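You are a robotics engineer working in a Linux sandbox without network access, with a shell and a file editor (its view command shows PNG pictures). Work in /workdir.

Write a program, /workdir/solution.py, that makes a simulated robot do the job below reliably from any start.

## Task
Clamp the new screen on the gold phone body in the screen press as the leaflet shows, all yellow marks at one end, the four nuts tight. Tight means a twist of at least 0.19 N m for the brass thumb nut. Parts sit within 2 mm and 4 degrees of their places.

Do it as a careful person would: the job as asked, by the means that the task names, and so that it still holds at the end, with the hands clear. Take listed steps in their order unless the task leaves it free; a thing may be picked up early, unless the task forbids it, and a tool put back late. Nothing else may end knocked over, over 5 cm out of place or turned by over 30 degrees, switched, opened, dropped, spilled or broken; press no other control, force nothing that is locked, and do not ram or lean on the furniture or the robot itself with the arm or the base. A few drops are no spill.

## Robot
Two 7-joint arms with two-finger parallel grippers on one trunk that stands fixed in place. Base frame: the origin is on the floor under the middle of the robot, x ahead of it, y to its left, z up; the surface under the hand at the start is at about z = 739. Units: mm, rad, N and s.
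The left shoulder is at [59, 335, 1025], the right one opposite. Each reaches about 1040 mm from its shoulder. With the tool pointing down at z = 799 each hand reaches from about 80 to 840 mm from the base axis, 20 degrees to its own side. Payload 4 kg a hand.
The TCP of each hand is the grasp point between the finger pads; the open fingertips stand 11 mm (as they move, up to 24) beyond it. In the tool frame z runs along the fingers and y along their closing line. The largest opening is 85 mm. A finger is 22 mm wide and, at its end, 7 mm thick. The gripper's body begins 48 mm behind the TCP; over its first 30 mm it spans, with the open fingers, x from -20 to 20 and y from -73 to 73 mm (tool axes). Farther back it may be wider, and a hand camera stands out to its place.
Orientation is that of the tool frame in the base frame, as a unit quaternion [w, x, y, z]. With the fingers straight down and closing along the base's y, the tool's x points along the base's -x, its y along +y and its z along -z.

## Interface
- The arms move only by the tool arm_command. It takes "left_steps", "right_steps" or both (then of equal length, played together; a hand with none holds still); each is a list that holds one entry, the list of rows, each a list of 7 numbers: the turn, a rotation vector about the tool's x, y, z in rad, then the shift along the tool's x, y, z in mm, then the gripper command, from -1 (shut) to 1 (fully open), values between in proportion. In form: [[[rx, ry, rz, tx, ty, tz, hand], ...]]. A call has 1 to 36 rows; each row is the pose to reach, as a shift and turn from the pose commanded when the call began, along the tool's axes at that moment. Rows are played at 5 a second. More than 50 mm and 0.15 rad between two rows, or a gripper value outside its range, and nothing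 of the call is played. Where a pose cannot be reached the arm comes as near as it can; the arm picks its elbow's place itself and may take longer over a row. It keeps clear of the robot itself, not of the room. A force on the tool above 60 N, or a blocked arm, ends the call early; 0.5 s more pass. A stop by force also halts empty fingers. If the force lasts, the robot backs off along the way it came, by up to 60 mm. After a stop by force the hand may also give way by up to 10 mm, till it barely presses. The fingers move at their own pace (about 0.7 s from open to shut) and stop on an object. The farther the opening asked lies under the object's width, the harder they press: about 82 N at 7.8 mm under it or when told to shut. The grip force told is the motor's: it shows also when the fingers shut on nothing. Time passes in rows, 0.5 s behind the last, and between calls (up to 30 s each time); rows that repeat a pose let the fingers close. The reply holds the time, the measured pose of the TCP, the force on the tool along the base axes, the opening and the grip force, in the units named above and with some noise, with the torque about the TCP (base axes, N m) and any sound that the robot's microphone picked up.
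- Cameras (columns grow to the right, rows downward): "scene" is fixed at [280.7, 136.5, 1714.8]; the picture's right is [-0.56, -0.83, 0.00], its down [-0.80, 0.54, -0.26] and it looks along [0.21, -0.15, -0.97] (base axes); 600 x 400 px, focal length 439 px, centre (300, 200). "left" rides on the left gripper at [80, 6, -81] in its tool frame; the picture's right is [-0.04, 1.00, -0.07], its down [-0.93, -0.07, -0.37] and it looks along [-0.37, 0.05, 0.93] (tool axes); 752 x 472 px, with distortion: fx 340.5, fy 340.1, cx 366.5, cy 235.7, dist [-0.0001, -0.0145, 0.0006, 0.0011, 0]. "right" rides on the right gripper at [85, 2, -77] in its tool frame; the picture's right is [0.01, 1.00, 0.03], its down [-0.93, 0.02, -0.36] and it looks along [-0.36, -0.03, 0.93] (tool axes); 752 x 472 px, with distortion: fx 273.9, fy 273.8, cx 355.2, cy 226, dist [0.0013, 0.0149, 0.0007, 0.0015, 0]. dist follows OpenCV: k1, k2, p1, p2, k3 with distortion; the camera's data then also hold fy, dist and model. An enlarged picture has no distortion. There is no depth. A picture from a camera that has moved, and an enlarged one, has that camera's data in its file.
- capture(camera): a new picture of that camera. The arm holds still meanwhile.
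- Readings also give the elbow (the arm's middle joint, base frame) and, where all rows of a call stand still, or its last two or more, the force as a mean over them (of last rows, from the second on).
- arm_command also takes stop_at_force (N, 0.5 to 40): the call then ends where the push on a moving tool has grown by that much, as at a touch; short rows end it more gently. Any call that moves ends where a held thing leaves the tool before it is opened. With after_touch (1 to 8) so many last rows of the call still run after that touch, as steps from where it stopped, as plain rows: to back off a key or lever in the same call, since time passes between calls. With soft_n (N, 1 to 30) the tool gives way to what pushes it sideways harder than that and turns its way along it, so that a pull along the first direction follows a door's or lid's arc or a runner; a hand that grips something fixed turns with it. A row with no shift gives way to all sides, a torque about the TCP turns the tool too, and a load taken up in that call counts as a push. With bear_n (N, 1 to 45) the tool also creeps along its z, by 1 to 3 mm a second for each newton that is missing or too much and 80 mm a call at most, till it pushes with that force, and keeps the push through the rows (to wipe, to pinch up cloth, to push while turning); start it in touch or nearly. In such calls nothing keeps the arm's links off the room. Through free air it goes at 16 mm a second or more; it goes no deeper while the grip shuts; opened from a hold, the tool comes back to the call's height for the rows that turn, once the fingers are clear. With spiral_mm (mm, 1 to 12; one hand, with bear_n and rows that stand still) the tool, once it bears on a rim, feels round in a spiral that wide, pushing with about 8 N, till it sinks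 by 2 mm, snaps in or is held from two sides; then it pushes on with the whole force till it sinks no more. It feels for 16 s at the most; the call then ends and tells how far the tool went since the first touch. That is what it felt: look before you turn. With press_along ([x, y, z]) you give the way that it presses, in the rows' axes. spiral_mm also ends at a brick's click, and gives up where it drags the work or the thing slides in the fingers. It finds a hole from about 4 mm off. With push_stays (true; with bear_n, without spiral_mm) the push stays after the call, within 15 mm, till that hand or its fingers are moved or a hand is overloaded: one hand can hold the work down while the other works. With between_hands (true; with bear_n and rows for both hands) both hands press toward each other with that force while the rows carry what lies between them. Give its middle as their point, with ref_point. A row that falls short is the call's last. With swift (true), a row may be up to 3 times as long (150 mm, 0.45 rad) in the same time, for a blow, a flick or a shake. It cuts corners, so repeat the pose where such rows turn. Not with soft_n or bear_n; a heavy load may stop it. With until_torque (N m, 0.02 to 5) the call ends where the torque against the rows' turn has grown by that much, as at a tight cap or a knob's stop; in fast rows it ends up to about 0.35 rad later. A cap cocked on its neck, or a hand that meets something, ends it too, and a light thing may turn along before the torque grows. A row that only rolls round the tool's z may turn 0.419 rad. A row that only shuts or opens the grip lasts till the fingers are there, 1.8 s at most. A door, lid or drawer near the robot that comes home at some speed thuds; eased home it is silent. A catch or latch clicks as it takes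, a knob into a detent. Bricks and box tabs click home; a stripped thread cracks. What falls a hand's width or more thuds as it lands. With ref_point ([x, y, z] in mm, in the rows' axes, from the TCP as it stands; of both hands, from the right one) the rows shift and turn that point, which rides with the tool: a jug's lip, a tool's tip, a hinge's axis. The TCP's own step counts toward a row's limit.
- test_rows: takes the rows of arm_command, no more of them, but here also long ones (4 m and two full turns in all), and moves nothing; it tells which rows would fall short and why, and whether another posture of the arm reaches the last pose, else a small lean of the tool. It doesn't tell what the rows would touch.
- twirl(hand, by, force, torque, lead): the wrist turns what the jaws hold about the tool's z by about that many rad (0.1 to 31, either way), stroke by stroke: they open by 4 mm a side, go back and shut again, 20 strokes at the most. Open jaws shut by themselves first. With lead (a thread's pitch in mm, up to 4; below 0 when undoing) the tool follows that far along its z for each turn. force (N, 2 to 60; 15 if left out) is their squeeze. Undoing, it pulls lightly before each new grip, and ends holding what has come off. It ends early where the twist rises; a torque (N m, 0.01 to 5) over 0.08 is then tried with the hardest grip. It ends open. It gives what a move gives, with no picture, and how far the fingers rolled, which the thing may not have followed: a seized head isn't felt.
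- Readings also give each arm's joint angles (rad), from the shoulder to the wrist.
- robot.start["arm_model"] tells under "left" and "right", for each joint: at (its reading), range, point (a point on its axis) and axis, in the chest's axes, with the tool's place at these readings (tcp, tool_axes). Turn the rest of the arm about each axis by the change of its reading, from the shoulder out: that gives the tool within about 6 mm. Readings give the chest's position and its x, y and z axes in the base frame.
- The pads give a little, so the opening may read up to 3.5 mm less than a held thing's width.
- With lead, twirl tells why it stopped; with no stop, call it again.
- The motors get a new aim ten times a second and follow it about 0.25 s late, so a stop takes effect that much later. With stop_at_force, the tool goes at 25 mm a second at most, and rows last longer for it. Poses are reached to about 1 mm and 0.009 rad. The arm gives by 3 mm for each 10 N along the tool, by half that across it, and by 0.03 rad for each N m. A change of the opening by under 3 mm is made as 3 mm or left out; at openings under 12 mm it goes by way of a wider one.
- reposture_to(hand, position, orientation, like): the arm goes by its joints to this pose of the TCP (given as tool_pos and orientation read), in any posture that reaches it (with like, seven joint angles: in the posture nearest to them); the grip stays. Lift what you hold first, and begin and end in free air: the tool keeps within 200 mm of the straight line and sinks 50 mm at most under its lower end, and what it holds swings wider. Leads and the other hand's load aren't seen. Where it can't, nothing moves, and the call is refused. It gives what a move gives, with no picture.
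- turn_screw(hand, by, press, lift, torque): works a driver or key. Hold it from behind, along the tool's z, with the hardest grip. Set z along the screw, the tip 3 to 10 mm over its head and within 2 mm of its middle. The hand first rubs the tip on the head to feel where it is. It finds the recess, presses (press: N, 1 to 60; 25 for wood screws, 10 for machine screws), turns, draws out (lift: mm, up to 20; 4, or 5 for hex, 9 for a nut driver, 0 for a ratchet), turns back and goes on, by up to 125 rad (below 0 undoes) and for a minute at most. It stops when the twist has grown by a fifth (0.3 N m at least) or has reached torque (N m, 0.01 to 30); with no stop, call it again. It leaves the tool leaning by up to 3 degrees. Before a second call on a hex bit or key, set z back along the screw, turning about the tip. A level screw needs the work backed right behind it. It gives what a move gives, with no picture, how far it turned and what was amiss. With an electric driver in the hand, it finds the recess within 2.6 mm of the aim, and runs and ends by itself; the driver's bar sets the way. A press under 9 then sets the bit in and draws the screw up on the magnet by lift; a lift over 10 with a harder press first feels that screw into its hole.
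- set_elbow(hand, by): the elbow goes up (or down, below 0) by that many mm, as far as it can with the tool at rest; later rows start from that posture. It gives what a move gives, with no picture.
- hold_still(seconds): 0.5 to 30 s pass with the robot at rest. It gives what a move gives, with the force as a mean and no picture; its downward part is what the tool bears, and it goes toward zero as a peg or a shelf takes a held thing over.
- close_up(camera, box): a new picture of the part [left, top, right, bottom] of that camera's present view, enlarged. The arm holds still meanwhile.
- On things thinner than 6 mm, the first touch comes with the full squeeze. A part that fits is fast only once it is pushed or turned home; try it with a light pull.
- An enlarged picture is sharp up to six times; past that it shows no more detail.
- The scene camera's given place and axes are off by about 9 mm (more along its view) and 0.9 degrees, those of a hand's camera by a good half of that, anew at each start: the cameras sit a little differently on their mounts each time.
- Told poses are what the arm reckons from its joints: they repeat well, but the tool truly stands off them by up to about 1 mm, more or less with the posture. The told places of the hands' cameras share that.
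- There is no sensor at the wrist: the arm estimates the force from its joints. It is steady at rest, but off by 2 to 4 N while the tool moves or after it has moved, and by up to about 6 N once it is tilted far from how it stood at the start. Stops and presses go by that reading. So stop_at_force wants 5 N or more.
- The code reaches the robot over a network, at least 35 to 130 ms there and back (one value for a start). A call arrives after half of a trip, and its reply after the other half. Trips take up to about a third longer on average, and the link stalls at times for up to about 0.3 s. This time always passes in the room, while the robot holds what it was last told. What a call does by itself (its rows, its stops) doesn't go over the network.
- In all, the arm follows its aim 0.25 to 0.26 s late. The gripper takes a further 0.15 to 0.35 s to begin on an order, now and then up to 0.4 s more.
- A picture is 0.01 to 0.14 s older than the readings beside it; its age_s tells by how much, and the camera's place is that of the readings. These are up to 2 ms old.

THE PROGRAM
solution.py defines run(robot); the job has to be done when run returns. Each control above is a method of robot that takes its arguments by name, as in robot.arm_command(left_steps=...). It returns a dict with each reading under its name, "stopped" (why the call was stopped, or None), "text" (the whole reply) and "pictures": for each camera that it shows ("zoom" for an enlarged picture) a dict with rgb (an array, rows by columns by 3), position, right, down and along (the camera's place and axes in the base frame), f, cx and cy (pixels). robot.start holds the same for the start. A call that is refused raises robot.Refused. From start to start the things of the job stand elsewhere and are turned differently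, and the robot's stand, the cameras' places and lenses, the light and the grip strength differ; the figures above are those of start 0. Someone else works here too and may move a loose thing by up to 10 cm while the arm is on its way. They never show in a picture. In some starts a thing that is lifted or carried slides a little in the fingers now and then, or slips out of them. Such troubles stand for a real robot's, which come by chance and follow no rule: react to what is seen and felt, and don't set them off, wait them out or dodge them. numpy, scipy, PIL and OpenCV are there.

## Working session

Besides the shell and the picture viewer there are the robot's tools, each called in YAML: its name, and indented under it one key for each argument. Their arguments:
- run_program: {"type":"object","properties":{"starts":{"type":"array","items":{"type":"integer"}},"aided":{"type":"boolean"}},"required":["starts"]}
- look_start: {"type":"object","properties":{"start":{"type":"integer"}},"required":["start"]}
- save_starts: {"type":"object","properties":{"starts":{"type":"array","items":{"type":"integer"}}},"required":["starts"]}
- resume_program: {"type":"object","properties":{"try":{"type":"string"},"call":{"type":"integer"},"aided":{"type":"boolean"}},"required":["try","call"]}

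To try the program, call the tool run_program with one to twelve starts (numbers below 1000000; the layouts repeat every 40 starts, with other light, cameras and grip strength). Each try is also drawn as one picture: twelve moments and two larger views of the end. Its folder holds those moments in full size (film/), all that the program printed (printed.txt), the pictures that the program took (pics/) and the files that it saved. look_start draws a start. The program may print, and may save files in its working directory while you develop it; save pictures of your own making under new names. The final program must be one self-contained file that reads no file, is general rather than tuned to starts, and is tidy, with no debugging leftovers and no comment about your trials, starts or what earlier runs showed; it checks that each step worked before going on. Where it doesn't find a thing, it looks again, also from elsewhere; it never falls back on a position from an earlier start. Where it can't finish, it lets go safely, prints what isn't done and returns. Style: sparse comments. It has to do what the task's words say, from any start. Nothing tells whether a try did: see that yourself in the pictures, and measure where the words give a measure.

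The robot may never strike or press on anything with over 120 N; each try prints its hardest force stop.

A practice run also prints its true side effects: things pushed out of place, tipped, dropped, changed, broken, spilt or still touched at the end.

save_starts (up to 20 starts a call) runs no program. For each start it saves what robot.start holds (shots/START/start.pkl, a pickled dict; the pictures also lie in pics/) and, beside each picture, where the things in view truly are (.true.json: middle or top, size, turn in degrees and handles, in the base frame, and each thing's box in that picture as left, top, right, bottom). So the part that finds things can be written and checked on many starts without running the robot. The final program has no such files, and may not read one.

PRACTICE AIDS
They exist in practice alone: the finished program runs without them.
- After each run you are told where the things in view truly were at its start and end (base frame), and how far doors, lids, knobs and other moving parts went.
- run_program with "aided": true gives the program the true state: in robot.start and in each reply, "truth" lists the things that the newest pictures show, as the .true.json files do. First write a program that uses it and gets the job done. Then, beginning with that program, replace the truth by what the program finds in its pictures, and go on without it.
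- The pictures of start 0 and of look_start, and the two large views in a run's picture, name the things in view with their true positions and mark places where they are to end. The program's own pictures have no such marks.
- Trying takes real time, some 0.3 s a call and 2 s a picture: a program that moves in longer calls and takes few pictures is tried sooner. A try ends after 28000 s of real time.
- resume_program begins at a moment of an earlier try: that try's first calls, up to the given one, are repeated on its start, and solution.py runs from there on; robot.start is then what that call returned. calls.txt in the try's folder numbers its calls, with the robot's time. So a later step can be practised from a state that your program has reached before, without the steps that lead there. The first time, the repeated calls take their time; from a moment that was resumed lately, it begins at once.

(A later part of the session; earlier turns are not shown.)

```bash
cd /workdir && ls && wc -l dev/p*.py && cat dev/p3*.py
```

```text
build.py
dev
mont.py
pics
runs
shots
solution.py
start0
summ.py
summ2.py
  322 dev/p1.py
  246 dev/p2.py
  188 dev/p3.py
  384 dev/p4.py
  572 dev/p5.py
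 1712 total
# ------------------------------------------------------------------- hands

DOWN = frame(turn=(0, 180, 0))
UPPER_ARM, FOREARM, WRIST = 420.8, 314.4, 309.5
STRETCH = 726
WIDEST = 85
PAD = 11


def pointing_down(yaw, tilt=0):
    """At yaw 0 the camera is on the side of -x; a tilt about the closing line lowers it."""
    return frame(turn=(0, 0, yaw)) @ frame(turn=(0, -tilt, 0)) @ DOWN


def fingertip(opening):
    return np.sqrt(57.15 ** 2 - (opening / 2 - 5.4) ** 2) - 32.55


def hand_boxes(opening):
    """Extents along the tool's axes: three boxes for each finger, then body, camera and wrist."""
    tip, boxes = fingertip(opening), []
    for side in (-1, 1):
        for half, thickness, zs in ((PAD, 7, (tip - 38, tip)), (7.5, 13.5, (tip - 45, tip - 6)),
                                    (18, 31, (-60, tip - 41))):
            boxes.append(((-half, half), (side * opening / 2, side * (opening / 2 + thickness)), zs))
    return boxes + [((-20, 20), (-45, 45), (-77, -47)), ((-52, 58), (-40, 40), (-130, -77)),
                    ((58, 110), (-22, 22), (-115, -76)), ((-50, 50), (-50, 50), (-200, -150))]


@functools.lru_cache(maxsize=None)
def hand_points(opening):
    points = []
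    for index, extents in enumerate(hand_boxes(opening)):
        pitch = 4 if index < 6 else 14
        for axis, (low, high) in enumerate(extents):
            spans = list(extents)
            spans[axis] = np.linspace(low, high, 2 + int(abs(high - low) / pitch))
            points += itertools.product(*spans)
    return np.unique(points, axis=0)


class Hand:
    def __init__(self, robot, side):
        self.robot, self.side = robot, side
        self.sign = 1 if side == "left" else -1
        start = robot.start
        self.shoulder = np.add(start["chest position"], start["arm_model"][side]["point"][1])
        self.read(start)
        self.aim, self.grip = self.pose, min(self.opening, WIDEST)
        self.mount = inv(self.pose) @ camera_pose(start["pictures"][side])
        self.camera_fix = np.eye(4)
        self.first_view = View(start["pictures"][side], self)
        self.white = white_point(self.first_view.rgb)
        self.press = np.eye(4)
        self.part = self.grasp = self.hold = None
        self.parked = False

    def read(self, reply):
        def reading(name):
            return np.array(reply[f"{self.side}_{name}"], float)

        self.pose = frame(reading("tool_pos"))
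        self.pose[:3, :3] = Rotation.from_quat(np.roll(reading("orientation"), -1)).as_matrix()
        self.opening, self.squeeze = reading("opening"), reading("grasp_force")
        self.force, self.twist = reading("ft_force"), reading("ft_torque")[2]
        self.roll = 180 - np.degrees(reading("joint angles")[6])

    def pinches(self):
        return self.opening > self.grip + 2

    def deflected(self):
        return norm((self.pose - self.aim)[:2, 3]) > 5

    def posture(self, pose):
        """The arm's stretch, the wrist's bend and the last joint's roll, with the elbow up."""
        wrist = apply(pose, (0, 0, -WRIST)) - self.shoulder
        stretch, out = norm(wrist), unit(wrist)
        ahead = min((UPPER_ARM ** 2 - FOREARM ** 2 + stretch ** 2) / (2 * stretch), UPPER_ARM)
        elbow = ahead * out + np.sqrt(UPPER_ARM ** 2 - ahead ** 2) * unit((0, 0, 1) - out[2] * out)
        x, y, z = unit(elbow - wrist) @ pose[:3, :3]
        return stretch, np.degrees(np.arccos(-z)), self.sign * np.degrees(np.arctan2(y, x)) % 360

    def strain(self, pose):
        stretch, bend, roll = self.posture(pose)
        if stretch > STRETCH or not 18 < bend < 108 or abs(roll - 180) > 160:
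            return np.inf
        return max(0, stretch - 695) / 20 + max(0, abs(roll - 180) - 135) / 20

    def reaches(self, pose):
        return self.strain(pose) < np.inf

    def drawn_in(self, pose, stretch):
        wrist = apply(pose, (0, 0, -WRIST)) - self.shoulder
        return frame(unit(wrist * (1, 1, 0)) * min(0, stretch - norm(wrist))) @ pose

    def route(self, start, goal):
        """An eased row of poses within reach that turns the way round which the wrist allows."""
        yaws = [heading(pose @ DOWN) for pose in (start, goal)]
        leans = [turn_of(level(0, 0, 0, -yaw) @ pose @ DOWN) for yaw, pose in zip(yaws, (start, goal))]
        stretches, _, rolls = zip(self.posture(start), self.posture(goal))
        rolled = self.sign * (rolls[1] - (self.roll if start is self.aim else rolls[0]))
        spin = (yaws[1] - yaws[0] + 180) % 360 - 180
        shift, swing = goal[:3, 3] - start[:3, 3], leans[1] - leans[0]
        if abs(spin) > 8 or norm(shift[:2]) > 40:
            spin += 360 * round((rolled - spin) / 360)
        rows = max(norm(shift) / 45, (abs(spin) + norm(swing)) / 7.8, norm(swing) / 5.5)
        for count in itertools.count(max(0, int(np.ceil(rows - 1.4)))):
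            pace = np.r_[0.5, np.ones(count), 0.6, 0.25, 0.05]
            poses = [level(*start[:3, 3] + share * shift, yaws[0] + share * spin)
                     @ frame(turn=leans[0] + share * swing) @ DOWN for share in np.cumsum(pace) / pace.sum()]
            poses = [self.drawn_in(pose, max(STRETCH - 3, *stretches)) for pose in poses]
            if norm(np.diff([start, *poses], axis=0)[:, :3, 3]).max() < 48:
                return poses

    def follow(self, poses, **options):
        """Plays the poses and tells why the arm did not get to the last, if it did not."""
        for first in range(0, len(poses), 22):
            chunk, rows = poses[first:first + 22], [np.zeros(7)]
            for pose in chunk:
                step = inv(self.aim) @ pose
                turn = np.radians(turn_of(step))
                if norm(turn - rows[-1][:3]) > np.pi:
                    turn -= 2 * np.pi * unit(turn)
                rows.append(np.r_[turn, step[:3, 3], 2 * self.grip / WIDEST - 1])
            reply = self.robot.arm_command(**{f"{self.side}_steps": [np.array(rows[1:]).tolist()]}, **options)
            self.read(reply)
            error = inv(chunk[-1]) @ self.pose
            fell_short = "as far as the arm can" in reply["text"]
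            trouble = reply["stopped"] or ("out of reach" if fell_short else None)
            log(2, "  move", self.side, len(chunk), "err", self.pose[:3, 3] - chunk[-1][:3, 3], turn_of(error), "F", self.force, "open", self.opening, "T", self.twist, "roll %.0f/%.0f" % (self.roll, self.posture(self.pose)[2]), extra(reply))  # DEV
            if trouble:
                self.aim = self.pose
                return trouble
            self.aim = chunk[-1]
            if norm(self.force) < 6:
                self.aim = self.aim @ frame(0.3 * error[:3, 3], 0.3 * turn_of(error))
        return None

    def move(self, goal):
        trouble = self.follow(self.route(self.aim, goal))
        if trouble:
            raise Retry(f"the {self.side} hand was stopped: {trouble}")

    def feel(self, goals, pace, force):
        """Goes slowly through the goals and tells whether it was stopped on the way."""
        poses = [self.aim]
        for goal in goals:
            start, step = poses[-1], inv(poses[-1]) @ goal
            count = 1 + int(max(norm(step[:3, 3]) / pace, norm(turn_of(step)) / 3))
            poses += [start @ frame(share * step[:3, 3], share * turn_of(step))
                      for share in np.arange(1, count + 1) / count]
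        return self.follow(poses[1:], stop_at_force=force)

    def rises(self, by, force):
        """Pulls gently upward, and eases off again if what the fingers grip holds the hand down."""
        height = self.pose[2, 3]
        self.feel([raised(self.aim, by)], by / 4.5, force)
        risen = self.pose[2, 3] > height + by / 3
        log(1, "rises", self.pose[2, 3] - height, self.force)  # DEV
        if not risen:
            self.follow([self.pose])
        return risen

        self.grip = np.clip(opening, 0, WIDEST)
        self.follow([self.aim])

    def solids(self):
        return moved(np.array([box(*extents) for extents in hand_boxes(self.opening)[:6]]), self.pose)

    def look(self, points=None):
        """A new view, enlarged round the points if they leave room for that."""
        whole = self.first_view
        size = np.array(whole.rgb.shape[1::-1])
        zoom = 1
        if points is not None:
            pixels = whole.pixels(apply(inv(self.pose @ self.mount @ self.camera_fix), points))
            low, high = pixels.min(0), pixels.max(0)
            zoom = min(4, *size / (high - low + 1))
        if zoom < 1.25:
            picture = self.robot.capture(camera=self.side)["pictures"][self.side]
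        else:
            corner = np.clip((low + high - size / zoom) / 2, 0, size - size / zoom)
            window = np.r_[corner, corner + size / zoom].astype(int).tolist()
            picture = self.robot.close_up(camera=self.side, box=window)["pictures"]["zoom"]
        return View(picture, self)
```

```bash
cd /workdir && cat dev/p5*.py | head -420
```

```text
# ---------------------------------------------------------------- planning

# Ways to hold a part: x, y and yaw of the pinch, width, depth of the fingertips, cost.
SHIFTS = (0, -7, 7, -20, 20, -35, 35)
PINCHES = dict(
    mould=[*((x, 0, 0, 13.9, 12, abs(x) / 15) for x in (0, -11, 11)),
           *((0, y, 90, 75.8, 12, 2) for y in (2, 8, 16)),
           *((x, y, 90, 8.3, 12, 4) for x in (-33.75, 33.75) for y in (20, 23, 26))],
    body=[(x, 0, 0, 58, depth, abs(x) / 7 + 7 - depth) for x in SHIFTS for depth in (7, 5)],
    screen=[(x, 0, 0, 58, depth, abs(x) / 7 + cost)
            for x in SHIFTS for depth, cost in ((4, 0), (5, 0.8), (2.6, 2.8))],
    foam=[(x, 0, 0, 56.8, 5, abs(x) / 5) for x in SHIFTS],
    plate=[(x, 0, 0, 56.8, depth, abs(x) / 7 + 7 - depth) for x in SHIFTS for depth in (7, 5)],
    bar=[(x, 0, 0, 20, 5.8, abs(x) / 10) for x in SHIFTS],
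    nut=[(0, 0, yaw, 25, depth, 11.5 - depth) for depth in (11.5, 7) for yaw in range(0, 180, 30)])
TILTS = (0, -7, 7, -14, 14, -21, 21, -28, 28)
LEANS = (0, -2.5, 2.5, -5, 5, -8, 8)
TIPS = [*((0, tilt, 0) for tilt in (0, -25, 25, -55, 55, -80, 80)),
        *((lean, 0, 0) for lean in (-20, 20, -40, 40))]
Grasp = namedtuple("Grasp", "pinch pose width opening")
Leg = namedtuple("Leg", "hand part grasp place aside")


def pinch_pose(pinch, scale, flip=0, tilt=0, lean=0):
    """The tool in the part's frame; it tilts about the closing line and leans across it."""
    x, y, yaw, width, depth, _ = pinch
    sines = np.abs(np.sin(np.radians((tilt, lean))))
    tips = scale * np.array([x, y, -depth - width / 2 * sines[1]]) + (0, 0, PAD * sines[0])
    return (level(*tips, yaw + flip) @ frame(turn=(lean, 0, 0)) @ pointing_down(0, tilt)
            @ frame((0, 0, -fingertip(width * scale))))


def rough_pinches(points):
    """Cost, tool pose and width of pinches that close along y round the points."""
    shifts = (0, -15, 15, -38, 38) if points[:, 0].max() > 45 else (0,)
    for shift, depth, tilt in itertools.product(shifts, (22, 11, 3), (-42, -28, -14, 0, 14, 22, 29, 35)):
        _, across, up = points[np.abs(points[:, 0] - shift) < PAD + 2].T
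        tips = max(up.min() + 1.5, up.max() - depth)
        caught = across[up > tips - depth / 4]
        width, corner = np.ptp(caught), np.clip(tilt / 6, -5, 5)
        height = tips + (PAD - abs(corner)) * abs(np.sin(np.radians(tilt)))
        on_a_slope = 1.6 * depth < width < np.ptp(across) - 15
        if 6 < width < WIDEST - 2.5 and height < up.max() - 2.5 and not on_a_slope:
            pose = (level(shift, caught.min() + width / 2, height) @ pointing_down(0, tilt)
                    @ frame((-corner, 0, -fingertip(width))))
            yield abs(shift) / 10 + abs(tilt) / 20 + 30 / depth, pose, width


def crowding(obstacles, pose, opening):
    points = apply(pose, hand_points(opening))
    near = obstacles[beyond_faces(obstacles, points[::8]).max(1).min(1) < 30]
    gap = clearance(near, points) if len(near) else 30
    return max(0, 4 - gap) if gap > 0.7 else np.inf


def strain_at(bench, hand, pose):
    sideways = apply(pose, [(0, 0, 0), (0, 0, -WRIST)])[:, 1] - bench.room[1, 3]
    if min(hand.sign * sideways) < -150 or not hand.reaches(pose):
        return np.inf
    return max(hand.strain(pose), hand.strain(bench.lifted(pose, 5)))


class Planner:
    """Chooses the legs that bring a part to one seat."""

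    def __init__(self, bench, seat):
        self.bench, self.kind = bench, seat.kind
        self.places = [level(*bench.scale * np.array(seat[1:4]), seat.yaw + turn)
                       for turn in range(0, 360, PERIOD[seat.kind])]
        self.failures, self.detours, self.tipped_at = Counter(), 0, []

    def grasps(self, part):
        """Pairs of cost and grasp for an upright part."""
        scale = self.bench.scale
        tilt_cost = (2 if part.shape.height < 6 else 1) / 7
        lean_cost = 0.8 if part.kind in ("body", "plate", "bar") else 2
        for pinch, flip, tilt, lean in itertools.product(PINCHES[part.kind], (0, 180), TILTS, LEANS):
            pose, width = pinch_pose(pinch, scale, flip, tilt, lean), pinch[3] * scale
            cost = (pinch[5] + 2 * self.failures[pinch]
                    + max(-tilt, 1.5 * tilt) * tilt_cost + abs(lean) * lean_cost)
            for spare, extra_cost in ((11, 0), (6, 2)):
                if width + spare < WIDEST + 2:
                    yield cost + extra_cost, Grasp(pinch, pose, width, min(int(width + spare), WIDEST))

    def ways_to_seat(self, part):
        return ((cost, grasp, self.places) for cost, grasp in self.grasps(part))

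    def ways_aside(self, part):
        places = self.bench.free_places(part, np.eye(4))
        return ((cost, grasp, places) for cost, grasp in self.grasps(part))

    def ways_to_tip(self, part):
        """Ways that tip a fallen part toward upright as they lay it aside."""
        points = part.outline()
        x, y = part.pose[:2, int(abs(part.pose[2, 0]) > 0.8)]
        for yaw in range(0, 360, 30 if part.kind == "nut" and slant(part.pose) > 160 else 90):
            axes = level(*(points.min(0) + points.max(0)) / 2, np.degrees(np.arctan2(y, x)) + yaw)
            lying, local = inv(axes) @ part.pose, apply(inv(axes), points)
            for tip in (frame(turn=turn) for turn in TIPS):
                places, heights = self.bench.free_places(part, tip @ lying), apply(tip, local)[:, 2]
                for index, (cost, pose, width) in enumerate(rough_pinches(local)):
                    grasp = Grasp((yaw, index), inv(lying) @ pose, width, min(int(width + 10), WIDEST))
                    cost += slant(tip @ lying) / 5 + np.ptp(heights) / 4 + 2 * self.failures[grasp.pinch]
                    if apply(tip @ pose, hand_points(int(width + 7)))[:, 2].min() > heights.min():
                        yield cost, grasp, places
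                        yield cost + 4, grasp._replace(opening=min(int(width + 5), WIDEST)), places

    def ways_to_push(self, part):
        """Ways for the shut fingers to push a part clear that lies too near the press for a pinch."""
        solids = part.solids()
        for angle, axes, place, awkward in self.bench.slides(part):
            skew = abs(np.sin(np.radians(2 * heading(inv(axes) @ part.pose)))) * (part.kind != "nut")
            local = apply(inv(axes), part.outline())
            rear = local[np.argsort(local[:, 0] + 999 * (np.abs(local[:, 1]) > PAD))[:8]]
            for side, yaw, tilt in itertools.product((0, -7, 7), range(0, 360, 90), TILTS):
                height = rear[:, 2].min() + min(3, part.shape.height / 2) + PAD * abs(np.sin(np.radians(tilt)))
                tool = pointing_down(yaw, tilt) @ frame((0, 0, -fingertip(0)))
                poses = (axes @ frame((rear[0, 0] - gap, side, height)) @ tool for gap in itertools.count(10))
                pose = next(pose for pose in poses if clearance(solids, apply(pose, hand_points(0))) > 2.5)
                cost = abs(tilt) / 7 + abs(side) / 4 + 5 * awkward + 3 * skew + 4 * self.failures[angle]
                yield cost, Grasp(angle, inv(part.pose) @ pose, 0, 0), [place]

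    def easiest(self, parts, ways):
        """The least effort with which one of the parts goes one of its ways, and that leg."""
        bench, least, best = self.bench, np.inf, None
        aside = ways != self.ways_to_seat
        for part, hand in itertools.product(parts, bench.hands):
            before, after = bench.obstacles(), bench.obstacles([part])
            for cost, grasp, places in sorted(ways(part), key=lambda way: way[0]):
                if cost >= least:
                    break
                start = part.pose @ grasp.pose
                roll = hand.posture(start)[2]
                cost += 0.7 * hand.parked + strain_at(bench, hand, start) + abs(roll - hand.roll) / 300
                if cost < least:
                    cost += crowding(before, start, grasp.opening)
                for place in places if cost < least else ():
                    end = bench.press @ place @ grasp.pose
                    effort = (cost + strain_at(bench, hand, end) + norm((end - start)[:2, 3]) / 100
                              + abs(hand.posture(end)[2] - roll) / 150)
                    if effort < least:
                        effort += min(gap + crowding(after, raised(end, gap), int(grasp.width + 7))
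                                      for gap in {0, 9 * aside})
                    if effort < least and all(map(hand.reaches, hand.route(*map(bench.lifted, (start, end))))):
                        least, best = effort, Leg(hand, part, grasp, place, aside)
        log(1, "plan", self.kind, ways.__name__, "%.1f" % least, *([best.hand.side, "w %.0f/%d" % best.grasp[2:4], best.grasp.pose[:3, 3], *["tilt %.0f lean %.0f roll %.0f |" % (*np.degrees(np.arcsin((p @ best.grasp.pose)[2, :2])), best.hand.posture(p @ best.grasp.pose)[2]) for p in (best.part.pose, bench.press @ best.place)], bench.where(bench.press @ best.place)] if best else []))  # DEV
        return least, best

    def next_leg(self):
        bench = self.bench
        if not bench.loose(self.kind):
            bench.survey()
        parts = list(filter(bench.on_press, bench.loose(self.kind))) or bench.loose(self.kind)
        if not parts:
            raise GiveUp(f"no {self.kind} was found")
        upright = [part for part in parts if slant(part.pose) < 45]
        effort, leg = self.easiest(upright, self.ways_to_seat)
        if effort > 16 + 10 * self.detours:
            detour, first = self.easiest(upright, self.ways_aside)
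            if detour + 6 < effort:
                self.detours += 1
                return first
        return leg or self.rescue(parts)

    def rescue(self, parts):
        """A leg for a part that offers no proper pinch; where tipping gets it nowhere, it is pushed."""
        leg = self.easiest(parts, self.ways_to_tip)[1]
        if leg:
            self.tipped_at.append(leg.part.pose[:3, 3])
        if not leg or sum(norm(self.tipped_at - self.tipped_at[-1]) < 8) > 2:
            leg = self.easiest(parts, self.ways_to_push)[1] or leg
        if not leg:
            raise GiveUp(f"the {self.kind} cannot be reached")
        return leg


ARC_STEP = 7.5


def turning_arc(hand, axis, grasp_pose):
    """The longest row of reachable tool poses that turns a nut clockwise."""
    poses = [axis @ level(0, 0, 0, -yaw) @ grasp_pose for yaw in np.arange(0, 720, ARC_STEP)]
    arcs = [list(arc) for easy, arc in itertools.groupby(poses, hand.reaches) if easy]
    return max(arcs, key=len, default=[])


def nearest_index(arc, pose):
    if len(arc) < 8:
        raise Retry("the hand cannot turn it there")
    return int(np.argmin([norm(turn_of(inv(pose) @ each)) for each in arc]))


# --------------------------------------------------------------------- job

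BUNCHED = 22
NUT_WIDTH, NUT_TRAVEL = 25, 7.5
TIGHT, SNUG, AMPLE = 0.19, 0.3, 0.42
NUDGES = ((0, 0), (0, 0), (0.8, 0), (-0.8, 0), (0, 0.8), (0, -0.8))


class Job:
    def __init__(self, robot):
        self.mishaps = (Retry, robot.Refused)
        self.bench = Bench(robot)
        self.least_support, self.under_way = 0, False

    def work(self):
        bench = self.bench
        bench.find_press()
        for hand in bench.hands[::-1]:
            if not any(bench.calibrate(hand) for _ in range(3)):
                raise GiveUp("the press could not be measured")
            bench.search(-190 * hand.sign, 20, [0])
        bench.survey()
        bench.note_rails()
        for seat in SEATS:
            self.fill(seat)

    def fill(self, seat):
        """Gets a part into the seat, and looks for it anew whenever it ends elsewhere."""
        planner = Planner(self.bench, seat)
        for attempt in range(14):
            self.least_support = max(0.55, 0.72 - 0.06 * attempt)
            leg = planner.next_leg()
            try:
                view = self.approach(leg, planner.failures)
                if not leg.aside:
                    self.fit(leg, view, seat.entry * self.bench.scale, planner.failures)
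                    leg.part.seat, leg.part.pose = seat, self.bench.press @ leg.place
                    return
                if leg.grasp.width:
                    self.pick(leg, planner.failures)
                    self.lay_down(leg.hand, leg.place)
                else:
                    self.push(leg, planner.failures)
            except self.mishaps as trouble:
                print(f"Trying the {seat.kind} again: {trouble}")
                log(0, "RETRY", seat.kind, trouble)  # DEV
                self.free(leg.hand)
            self.bench.find_again(leg.part)
        raise GiveUp(f"the {seat.kind} could not be fitted")

    def fit(self, leg, view, entry, failures):
        """Seats the part; one that has fallen into its seat is taken up again and set down by hand."""
        hand, is_nut = leg.hand, leg.part.kind == "nut"
        fallen, self.under_way = self.under_way, False
        if fallen or not self.sits(leg, view, NUT_TRAVEL):
            self.pick(leg, failures)
            if is_nut:
                self.start_thread(hand, raised(leg.place, NUT_TRAVEL), entry)
            else:
                self.under_way = True
                self.set_down(hand, leg.place, entry)
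                self.under_way = False
                self.release(hand)
        if is_nut:
            self.run_down(hand, leg.part, hand.press @ leg.place)
        if not self.sits(leg, self.locate(hand, leg.part, 2, FINE)):
            raise Retry("it does not sit in its place")

    def locate(self, hand, part, lean, reaches):
        """Measures a part that lies under the hand."""
        bench = self.bench
        points = part.surroundings(14)
        view = hand.look(np.r_[points, bench.landmarks()] if bench.on_press(part) else points)
        others, upright = bench.solids([part]), np.abs(part.pose[2, :3]) > 0.7
        slack = np.r_[np.where(upright, 1.5, 5), np.where(upright, 5, lean)]
        guesses = [part.pose @ frame((x, 0, 0)) for x in (0, -6, 6)]
        pose, support = best_fit(view, part.shape, guesses, slack, others, reaches)
        share = colour_share(view, part.shape.patches[0], pose, others, if_hidden=support > 0.88)
        log(1, "locate", part.kind, bench.where(pose), "%.2f c%.2f" % (support, share), (inv(part.pose) @ pose)[:3, 3], turn_of(inv(part.pose) @ pose), truth(Part(part.kind, part.shape, pose)))  # DEV
        if support < self.least_support or share < 0.3:
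            raise Retry("it is not where it was")
        part.pose = pose
        return view

    def sits(self, leg, view, thread_left=0):
        """Whether the part is in its seat; a nut may still have that much thread to go."""
        bench, part = self.bench, leg.part
        if not bench.on_press(part):
            return False
        error = inv(bench.press_in(view) @ leg.place) @ part.pose
        aside, above = norm(error[:2, 3]), error[2, 3]
        log(0, "placed", part.kind, "off", error[:3, 3], turn_of(error))  # DEV
        if part.kind == "nut":
            return aside < 4 and -4 < above < thread_left + 2.5 and slant(error) < 12
        if part.shape.give and colour_share(view, *part.shape.patches, part.pose, bench.solids([part])) < 0.85:
            return False
        return aside < 1.5 and abs(above) < 2.5 and max(abs(heading(error)), slant(error)) < 3

    def approach(self, leg, failures):
        expected = leg.part.pose @ leg.grasp.pose
        failures[leg.grasp.pinch] += 0.4
        leg.hand.grip = leg.grasp.opening or WIDEST
        self.bench.travel(leg.hand, self.bench.lifted(expected))
        view = self.locate(leg.hand, leg.part, 0.4, NEAR)
        change = inv(expected) @ leg.part.pose @ leg.grasp.pose
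        if norm(change[:3, 3]) > 6 or norm(turn_of(change)) > 6:
            raise Retry("it lies differently")
        failures[leg.grasp.pinch] -= 0.4
        return view

    def pick(self, leg, failures):
        hand, part, grasp = leg[:3]
        goal = part.pose @ grasp.pose
        short = goal @ frame((0, 0, -12))
        failures[grasp.pinch] += 1
        if hand.feel([raised(short, 25), short, goal], 5, 9) and hand.pose[2, 3] > goal[2, 3] + 1.5:
            raise Retry("the fingers met something")
        hand.hold = self.bunch_up(leg) if part.kind == "foam" else self.pinch(leg)
        hand.part, hand.grasp = part, grasp
        if not hand.rises(15, 13):
            self.check_hold(hand)
            self.release(hand)
            raise Retry("it is stuck")
        failures[grasp.pinch] -= 1

    def pinch(self, leg):
        hand, part, grasp = leg[:3]
        hand.set_grip(grasp.width - (5.5 if part.kind == "nut" else 4.5))
        while leg.aside and hand.grip > 0 and not hand.pinches() and not hand.deflected():
            hand.set_grip(hand.grip - 12)
        log(1, "gripped", part.kind, "%.1f" % grasp.width, hand.opening, hand.force, hand.pose[:3, 3] - (part.pose @ grasp.pose)[:3, 3])  # DEV
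        if not hand.pinches() or hand.deflected() or hand.opening > grasp.width + 2.5 + 5 * leg.aside:
            hand.set_grip(grasp.opening)
            raise Retry("the fingers did not get hold")
        return inv(grasp.pose)

    def bunch_up(self, leg):
        """The foam is too limp for a pinch, so the fingertips skim its bed and gather it."""
        bench, (hand, part, grasp) = self.bench, leg[:3]
        narrow, grazing = BUNCHED * bench.scale, 50 * bench.scale
        over_screen = (hand.aim - hand.press)[2, 3] - fingertip(grasp.width) - SCREEN_TOP * bench.scale
        if hand.feel([raised(hand.aim, -max(0, over_screen) if bench.on_press(part) else -20)], 1.5, 6):
            hand.follow([raised(hand.aim, fingertip(grazing) - fingertip(grasp.opening))])
        for _ in range(4):
            hand.set_grip(grazing)
            if hand.squeeze < 25:
                break
            hand.set_grip(grasp.opening)
            hand.follow([raised(hand.aim, 1.2)])
        else:
            raise Retry("something hard lies between the fingers")
        for opening in np.linspace(grazing, narrow, 3)[1:]:
            hand.set_grip(opening)
        log(1, "bunched", hand.opening, hand.force, truth(part))  # DEV
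        return inv(grasp.pose @ frame((0, 0, fingertip(grasp.width) - fingertip(narrow) - 1.5)))

    def push(self, leg, failures):
        hand, part, grasp = leg[:3]
        failures[grasp.pinch] += 1
        start = part.pose @ grasp.pose
        hand.set_grip(0)
        if hand.feel([raised(start, 25), start], 4, 8):
            hand.follow([raised(hand.aim, 1.5)])
        hand.feel([level(*(self.bench.press @ leg.place - part.pose)[:2, 3], 0) @ hand.aim], 3, 12)
        log(1, "pushed", hand.pose[:3, 3] - start[:3, 3], hand.force)  # DEV
        part.pose = level(*(hand.pose - start)[:2, 3], 0) @ part.pose
        self.withdraw(hand)

    def check_hold(self, hand):
        hand.part.pose = hand.pose @ hand.hold
        if hand.part.kind != "foam" and not hand.pinches():
            hand.part = None
            raise Retry("it slipped out of the fingers")

    def carry(self, hand, pose):
        """Takes the held part over the pose, clear of everything."""
        outline = apply(hand.hold, hand.part.shape.edges[:, :3])
        droop = 25 * (hand.part.kind == "foam")
        try:
            for goal in (hand.aim, pose @ inv(hand.hold)):
                hand.move(self.bench.lifted(goal, max(droop, -min(outline @ goal[2, :3]) - 35)))
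        finally:
            self.check_hold(hand)

    def sight(self, hand, landmarks=()):
        """Measures how the part lies in the fingers; the foam only has to show its full width beside them."""
        self.check_hold(hand)
        part = hand.part
        view = hand.look([*part.surroundings(12), *landmarks])
        others = self.bench.solids([part])
        if part.kind == "foam":
            wings = self.bench.scale * np.c_[ring(4, 30) + hand.grasp.pinch[:2], np.zeros(4)]
            support = colour_share(view, ("orange", wings), part.pose, others)
            log(1, "sight foam c%.2f" % support, truth(part))  # DEV
            if support < 0.3:
                hand.part = None
                raise Retry("it slipped out of the fingers")
        else:
            closing = np.abs(hand.hold[1, :3]) > 0.7
            slack = np.r_[np.where(closing, 0.5, 2), np.where(closing, 5, 2)]
            guesses = [hand.pose @ frame((x, 0, 0), (0, turn, 0)) @ hand.hold
                       for x, turn in itertools.product((0, -6, 6), (0, -8, 8))]
            pose, support = best_fit(view, part.shape, guesses, slack, others)
            log(1, "sight", part.kind, "%.2f c%.2f" % (support, colour_share(view, part.shape.patches[0], pose, others)), (inv(part.pose) @ pose)[:3, 3], turn_of(inv(part.pose) @ pose), truth(Part(part.kind, part.shape, pose)))  # DEV
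        if support < self.least_support - 0.04:
            raise Retry("it lies askew in the fingers")
        if part.kind != "foam":
            part.pose, hand.hold = pose, hand.mount @ inv(view.told) @ pose
        return view

    def lower(self, hand, pose, entry):
        """Feels the held part down to the pose; tells whether it, or a fingertip under it, got there."""
        goal = pose @ inv(hand.hold)
        underside = apply(pose, hand.part.shape.edges[:, :3])[:, 2].min()
        overhang = underside - apply(goal, hand_points(int(hand.opening)))[:, 2].min()
        overrun = dict(foam=0, nut=6).get(hand.part.kind, 3)
        way = [raised(goal, entry + 2), raised(goal, -overrun)]
        for _ in range(3):
            hand.feel(way, 2, 8)
            self.check_hold(hand)
            height = hand.pose[2, 3] - goal[2, 3]
            log(1, "down", hand.part.kind, hand.pose[:3, 3] - goal[:3, 3], hand.force)  # DEV
            if height < np.clip(entry / 3, 1.7, 3.5) or abs(height - overhang) < 1.5:
                return True
            way = [raised(hand.aim, -height - overrun)]
        return False

    def set_down(self, hand, place, entry):
```

```bash
cd /workdir && sed -n 420,600p dev/p5.py
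```

```text
    def set_down(self, hand, place, entry):
        """Lowers the held part until it rests at a place in the press."""
        bench = self.bench
        self.carry(hand, hand.press @ place)
        target = bench.press_in(self.sight(hand, bench.landmarks())) @ place
        for x, y in NUDGES:
            hand.feel([raised(target @ inv(hand.hold), entry + 4)], 5, 10)
            self.sight(hand)
            if self.lower(hand, target @ frame((x, y, 0)), entry):
                hand.part.pose = target
                return
        raise Retry("it does not go in")

    def lay_down(self, hand, place):
        target = self.bench.press @ place
        self.carry(hand, target)
        hand.feel([raised(target @ inv(hand.hold), 12)], 5, 10)
        self.lower(hand, target, 9)
        self.release(hand, 26)

    def release(self, hand, back=10):
        if hand.part.kind == "foam":
            for opening in np.linspace(hand.grip, hand.grasp.width, 4)[1:]:
                hand.set_grip(opening)
        hand.set_grip(hand.opening + 7.5)
        hand.part = None
        self.withdraw(hand, back)

    def withdraw(self, hand, back=10):
        if self.bench.lifted(hand.aim)[2, 3] > hand.aim[2, 3] + 4:
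            steps = [hand.aim @ frame((0, 0, -way)) for way in np.linspace(0, back, 1 + back // 8)[1:]]
            hand.follow([*steps, *hand.route(steps[-1], self.bench.lifted(steps[-1]))])

    def free(self, hand):
        """Lays down what the hand still holds, and lifts it clear."""
        def effort(place):
            pose = bench.press @ place @ inv(hand.hold)
            return (strain_at(bench, hand, pose) + abs(hand.posture(pose)[2] - hand.roll) / 90
                    + norm((pose - hand.pose)[:3, 3]) / 100)

        bench = self.bench
        if hand.part:
            attitude = np.eye(4) if slant(hand.hold) > 135 else frame(turn=turn_of(hand.pose @ hand.hold))
            for place in sorted(bench.free_places(hand.part, attitude), key=effort)[:9:4]:
                try:
                    self.lay_down(hand, place)
                except self.mishaps as trouble:
                    print(f"While laying a part down: {trouble}")
                if not hand.part:
                    break
            else:
                raise GiveUp(f"the {hand.part.kind} cannot be laid down")
        self.withdraw(hand)

    def start_thread(self, hand, place, entry):
        """Sets the held nut on its stud, gives it half a turn and tries it with a light pull."""
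        arc = turning_arc(hand, hand.press @ place, inv(hand.hold))
        start = arc[max(0, min(nearest_index(arc, hand.aim), len(arc) - 26))]
        self.set_down(hand, inv(hand.press) @ start @ hand.hold, entry)
        axis = hand.part.pose
        arc = turning_arc(hand, axis, inv(axis) @ raised(hand.aim, (hand.pose - hand.aim)[2, 3] - 2))
        at = nearest_index(arc, hand.aim)
        hand.follow([*hand.route(hand.aim, arc[at]), *arc[at + 1:at + 26]], until_torque=SNUG)
        hand.follow([hand.pose])
        self.check_hold(hand)
        if hand.rises(8, 8):
            raise Retry("the thread did not take it")
        hand.part = None
        hand.set_grip(hand.opening + 9)

    def run_down(self, hand, nut, seat):
        """Turns the nut stroke by stroke until it is tight; a true twist vanishes as the fingers let go."""
        scale = self.bench.scale
        width, travel = NUT_WIDTH * scale, np.clip((nut.pose - seat)[2, 3], 0, NUT_TRAVEL)
        axis = raised(level(*seat[:3, 3]), travel)
        arcs = [turning_arc(hand, axis, pinch_pose(PINCHES["nut"][0], scale, 0, tilt))
                for tilt in (0, -12, -20, -27)]
        arc = max(arcs, key=lambda arc: len(arc) + (slant(arc[0]) / 4 if arc else 0))
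        at, turned = nearest_index(arc, hand.aim), 120
        stride = 3 if slant(arc[0]) > 179 else 1
        log(1, "arc", len(arc) * ARC_STEP, 180 - slant(arc[0]))  # DEV
        hand.move(arc[at])
        idle_twists = []
        for _ in range(50):
            stroke = [raised(pose, -min(turned / 360, travel)) for pose in arc]
            idle_twists.append(hand.twist)
            hand.follow(stroke[:at + 1:stride][::-1])
            idle_twists.append(hand.twist)
            hand.set_grip(width - 7)
            if not hand.pinches():
                hand.set_grip(width + 8)
                raise Retry("it came off the stud")
            enough = TIGHT if turned / 360 > travel + 1 else SNUG
            resisted = hand.follow(stroke[stride::stride], until_torque=enough)
            steps_left = len(arc) - nearest_index(arc, hand.aim)
            log(1, "stroke", (len(arc) - steps_left) * ARC_STEP, turned, (resisted or "")[:60], hand.opening, hand.force, hand.twist, truth(nut))  # DEV
            tight = resisted and self.pull_up(hand, axis, steps_left, np.mean(idle_twists))
            twist = hand.twist
            hand.set_grip(width + 8)
            tight = tight and twist - hand.twist > enough
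            at = nearest_index(arc, hand.aim)
            turned += at * ARC_STEP
            if resisted:  # DEV
                log(0, "tight?", tight, turned, truth(nut))  # DEV
            if _S.get("quick"):  # DEV
                tight, travel = True, min(travel, 2.2)  # DEV
            if tight:
                nut.pose = raised(axis, -travel)
                self.withdraw(hand)
                return
            if turned / 360 > travel + 3.5:
                break
            if resisted:
                hand.move(stroke[at])
        raise Retry("it does not get tight")

    def pull_up(self, hand, axis, steps, idle_twist):
        """Turns on in small steps with the hardest grip, and tells whether the nut is tight.

        The twist reading is noisy, so it must either be ample, or be backed up by
        the fingers being forced apart as they ride over the corners of the nut.
        """
        if steps < 5:
            return False
        hand.set_grip(0)
        twists, openings = [0], [hand.opening]
        for step in range(min(steps, 11)):
            hand.follow([axis @ level(0, 0, 0, -yaw) @ inv(axis) @ hand.aim for yaw in (3, 6)])
            twists.append(hand.twist - idle_twist)
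            openings.append(hand.opening)
            peak = np.convolve(twists, (0.5, 0.5), "valid").max()
            log(1, "twist", np.array(twists), np.array(openings), "%.2f base %.2f" % (peak, idle_twist))  # DEV
            if peak > AMPLE or (peak > TIGHT and hand.opening > min(openings) + 0.8):
                return True
            if step > 2 and peak < 0.7 * TIGHT and np.ptp(openings) < 0.5:
                break
        return False


def run(robot):
    job = Job(robot)
    try:
        job.work()
    except (GiveUp, *job.mishaps) as reason:
        filled = [part.seat for part in job.bench.parts]
        left = ", ".join(seat.kind for seat in SEATS if seat not in filled)
        print(f"Not done, as {reason}. Still to fit: {left}.")
    for hand in job.bench.hands:
        try:
            job.free(hand)
            job.bench.park(hand)
        except (GiveUp, *job.mishaps) as reason:
            print(f"The {hand.side} hand is not clear, as {reason}.")
```

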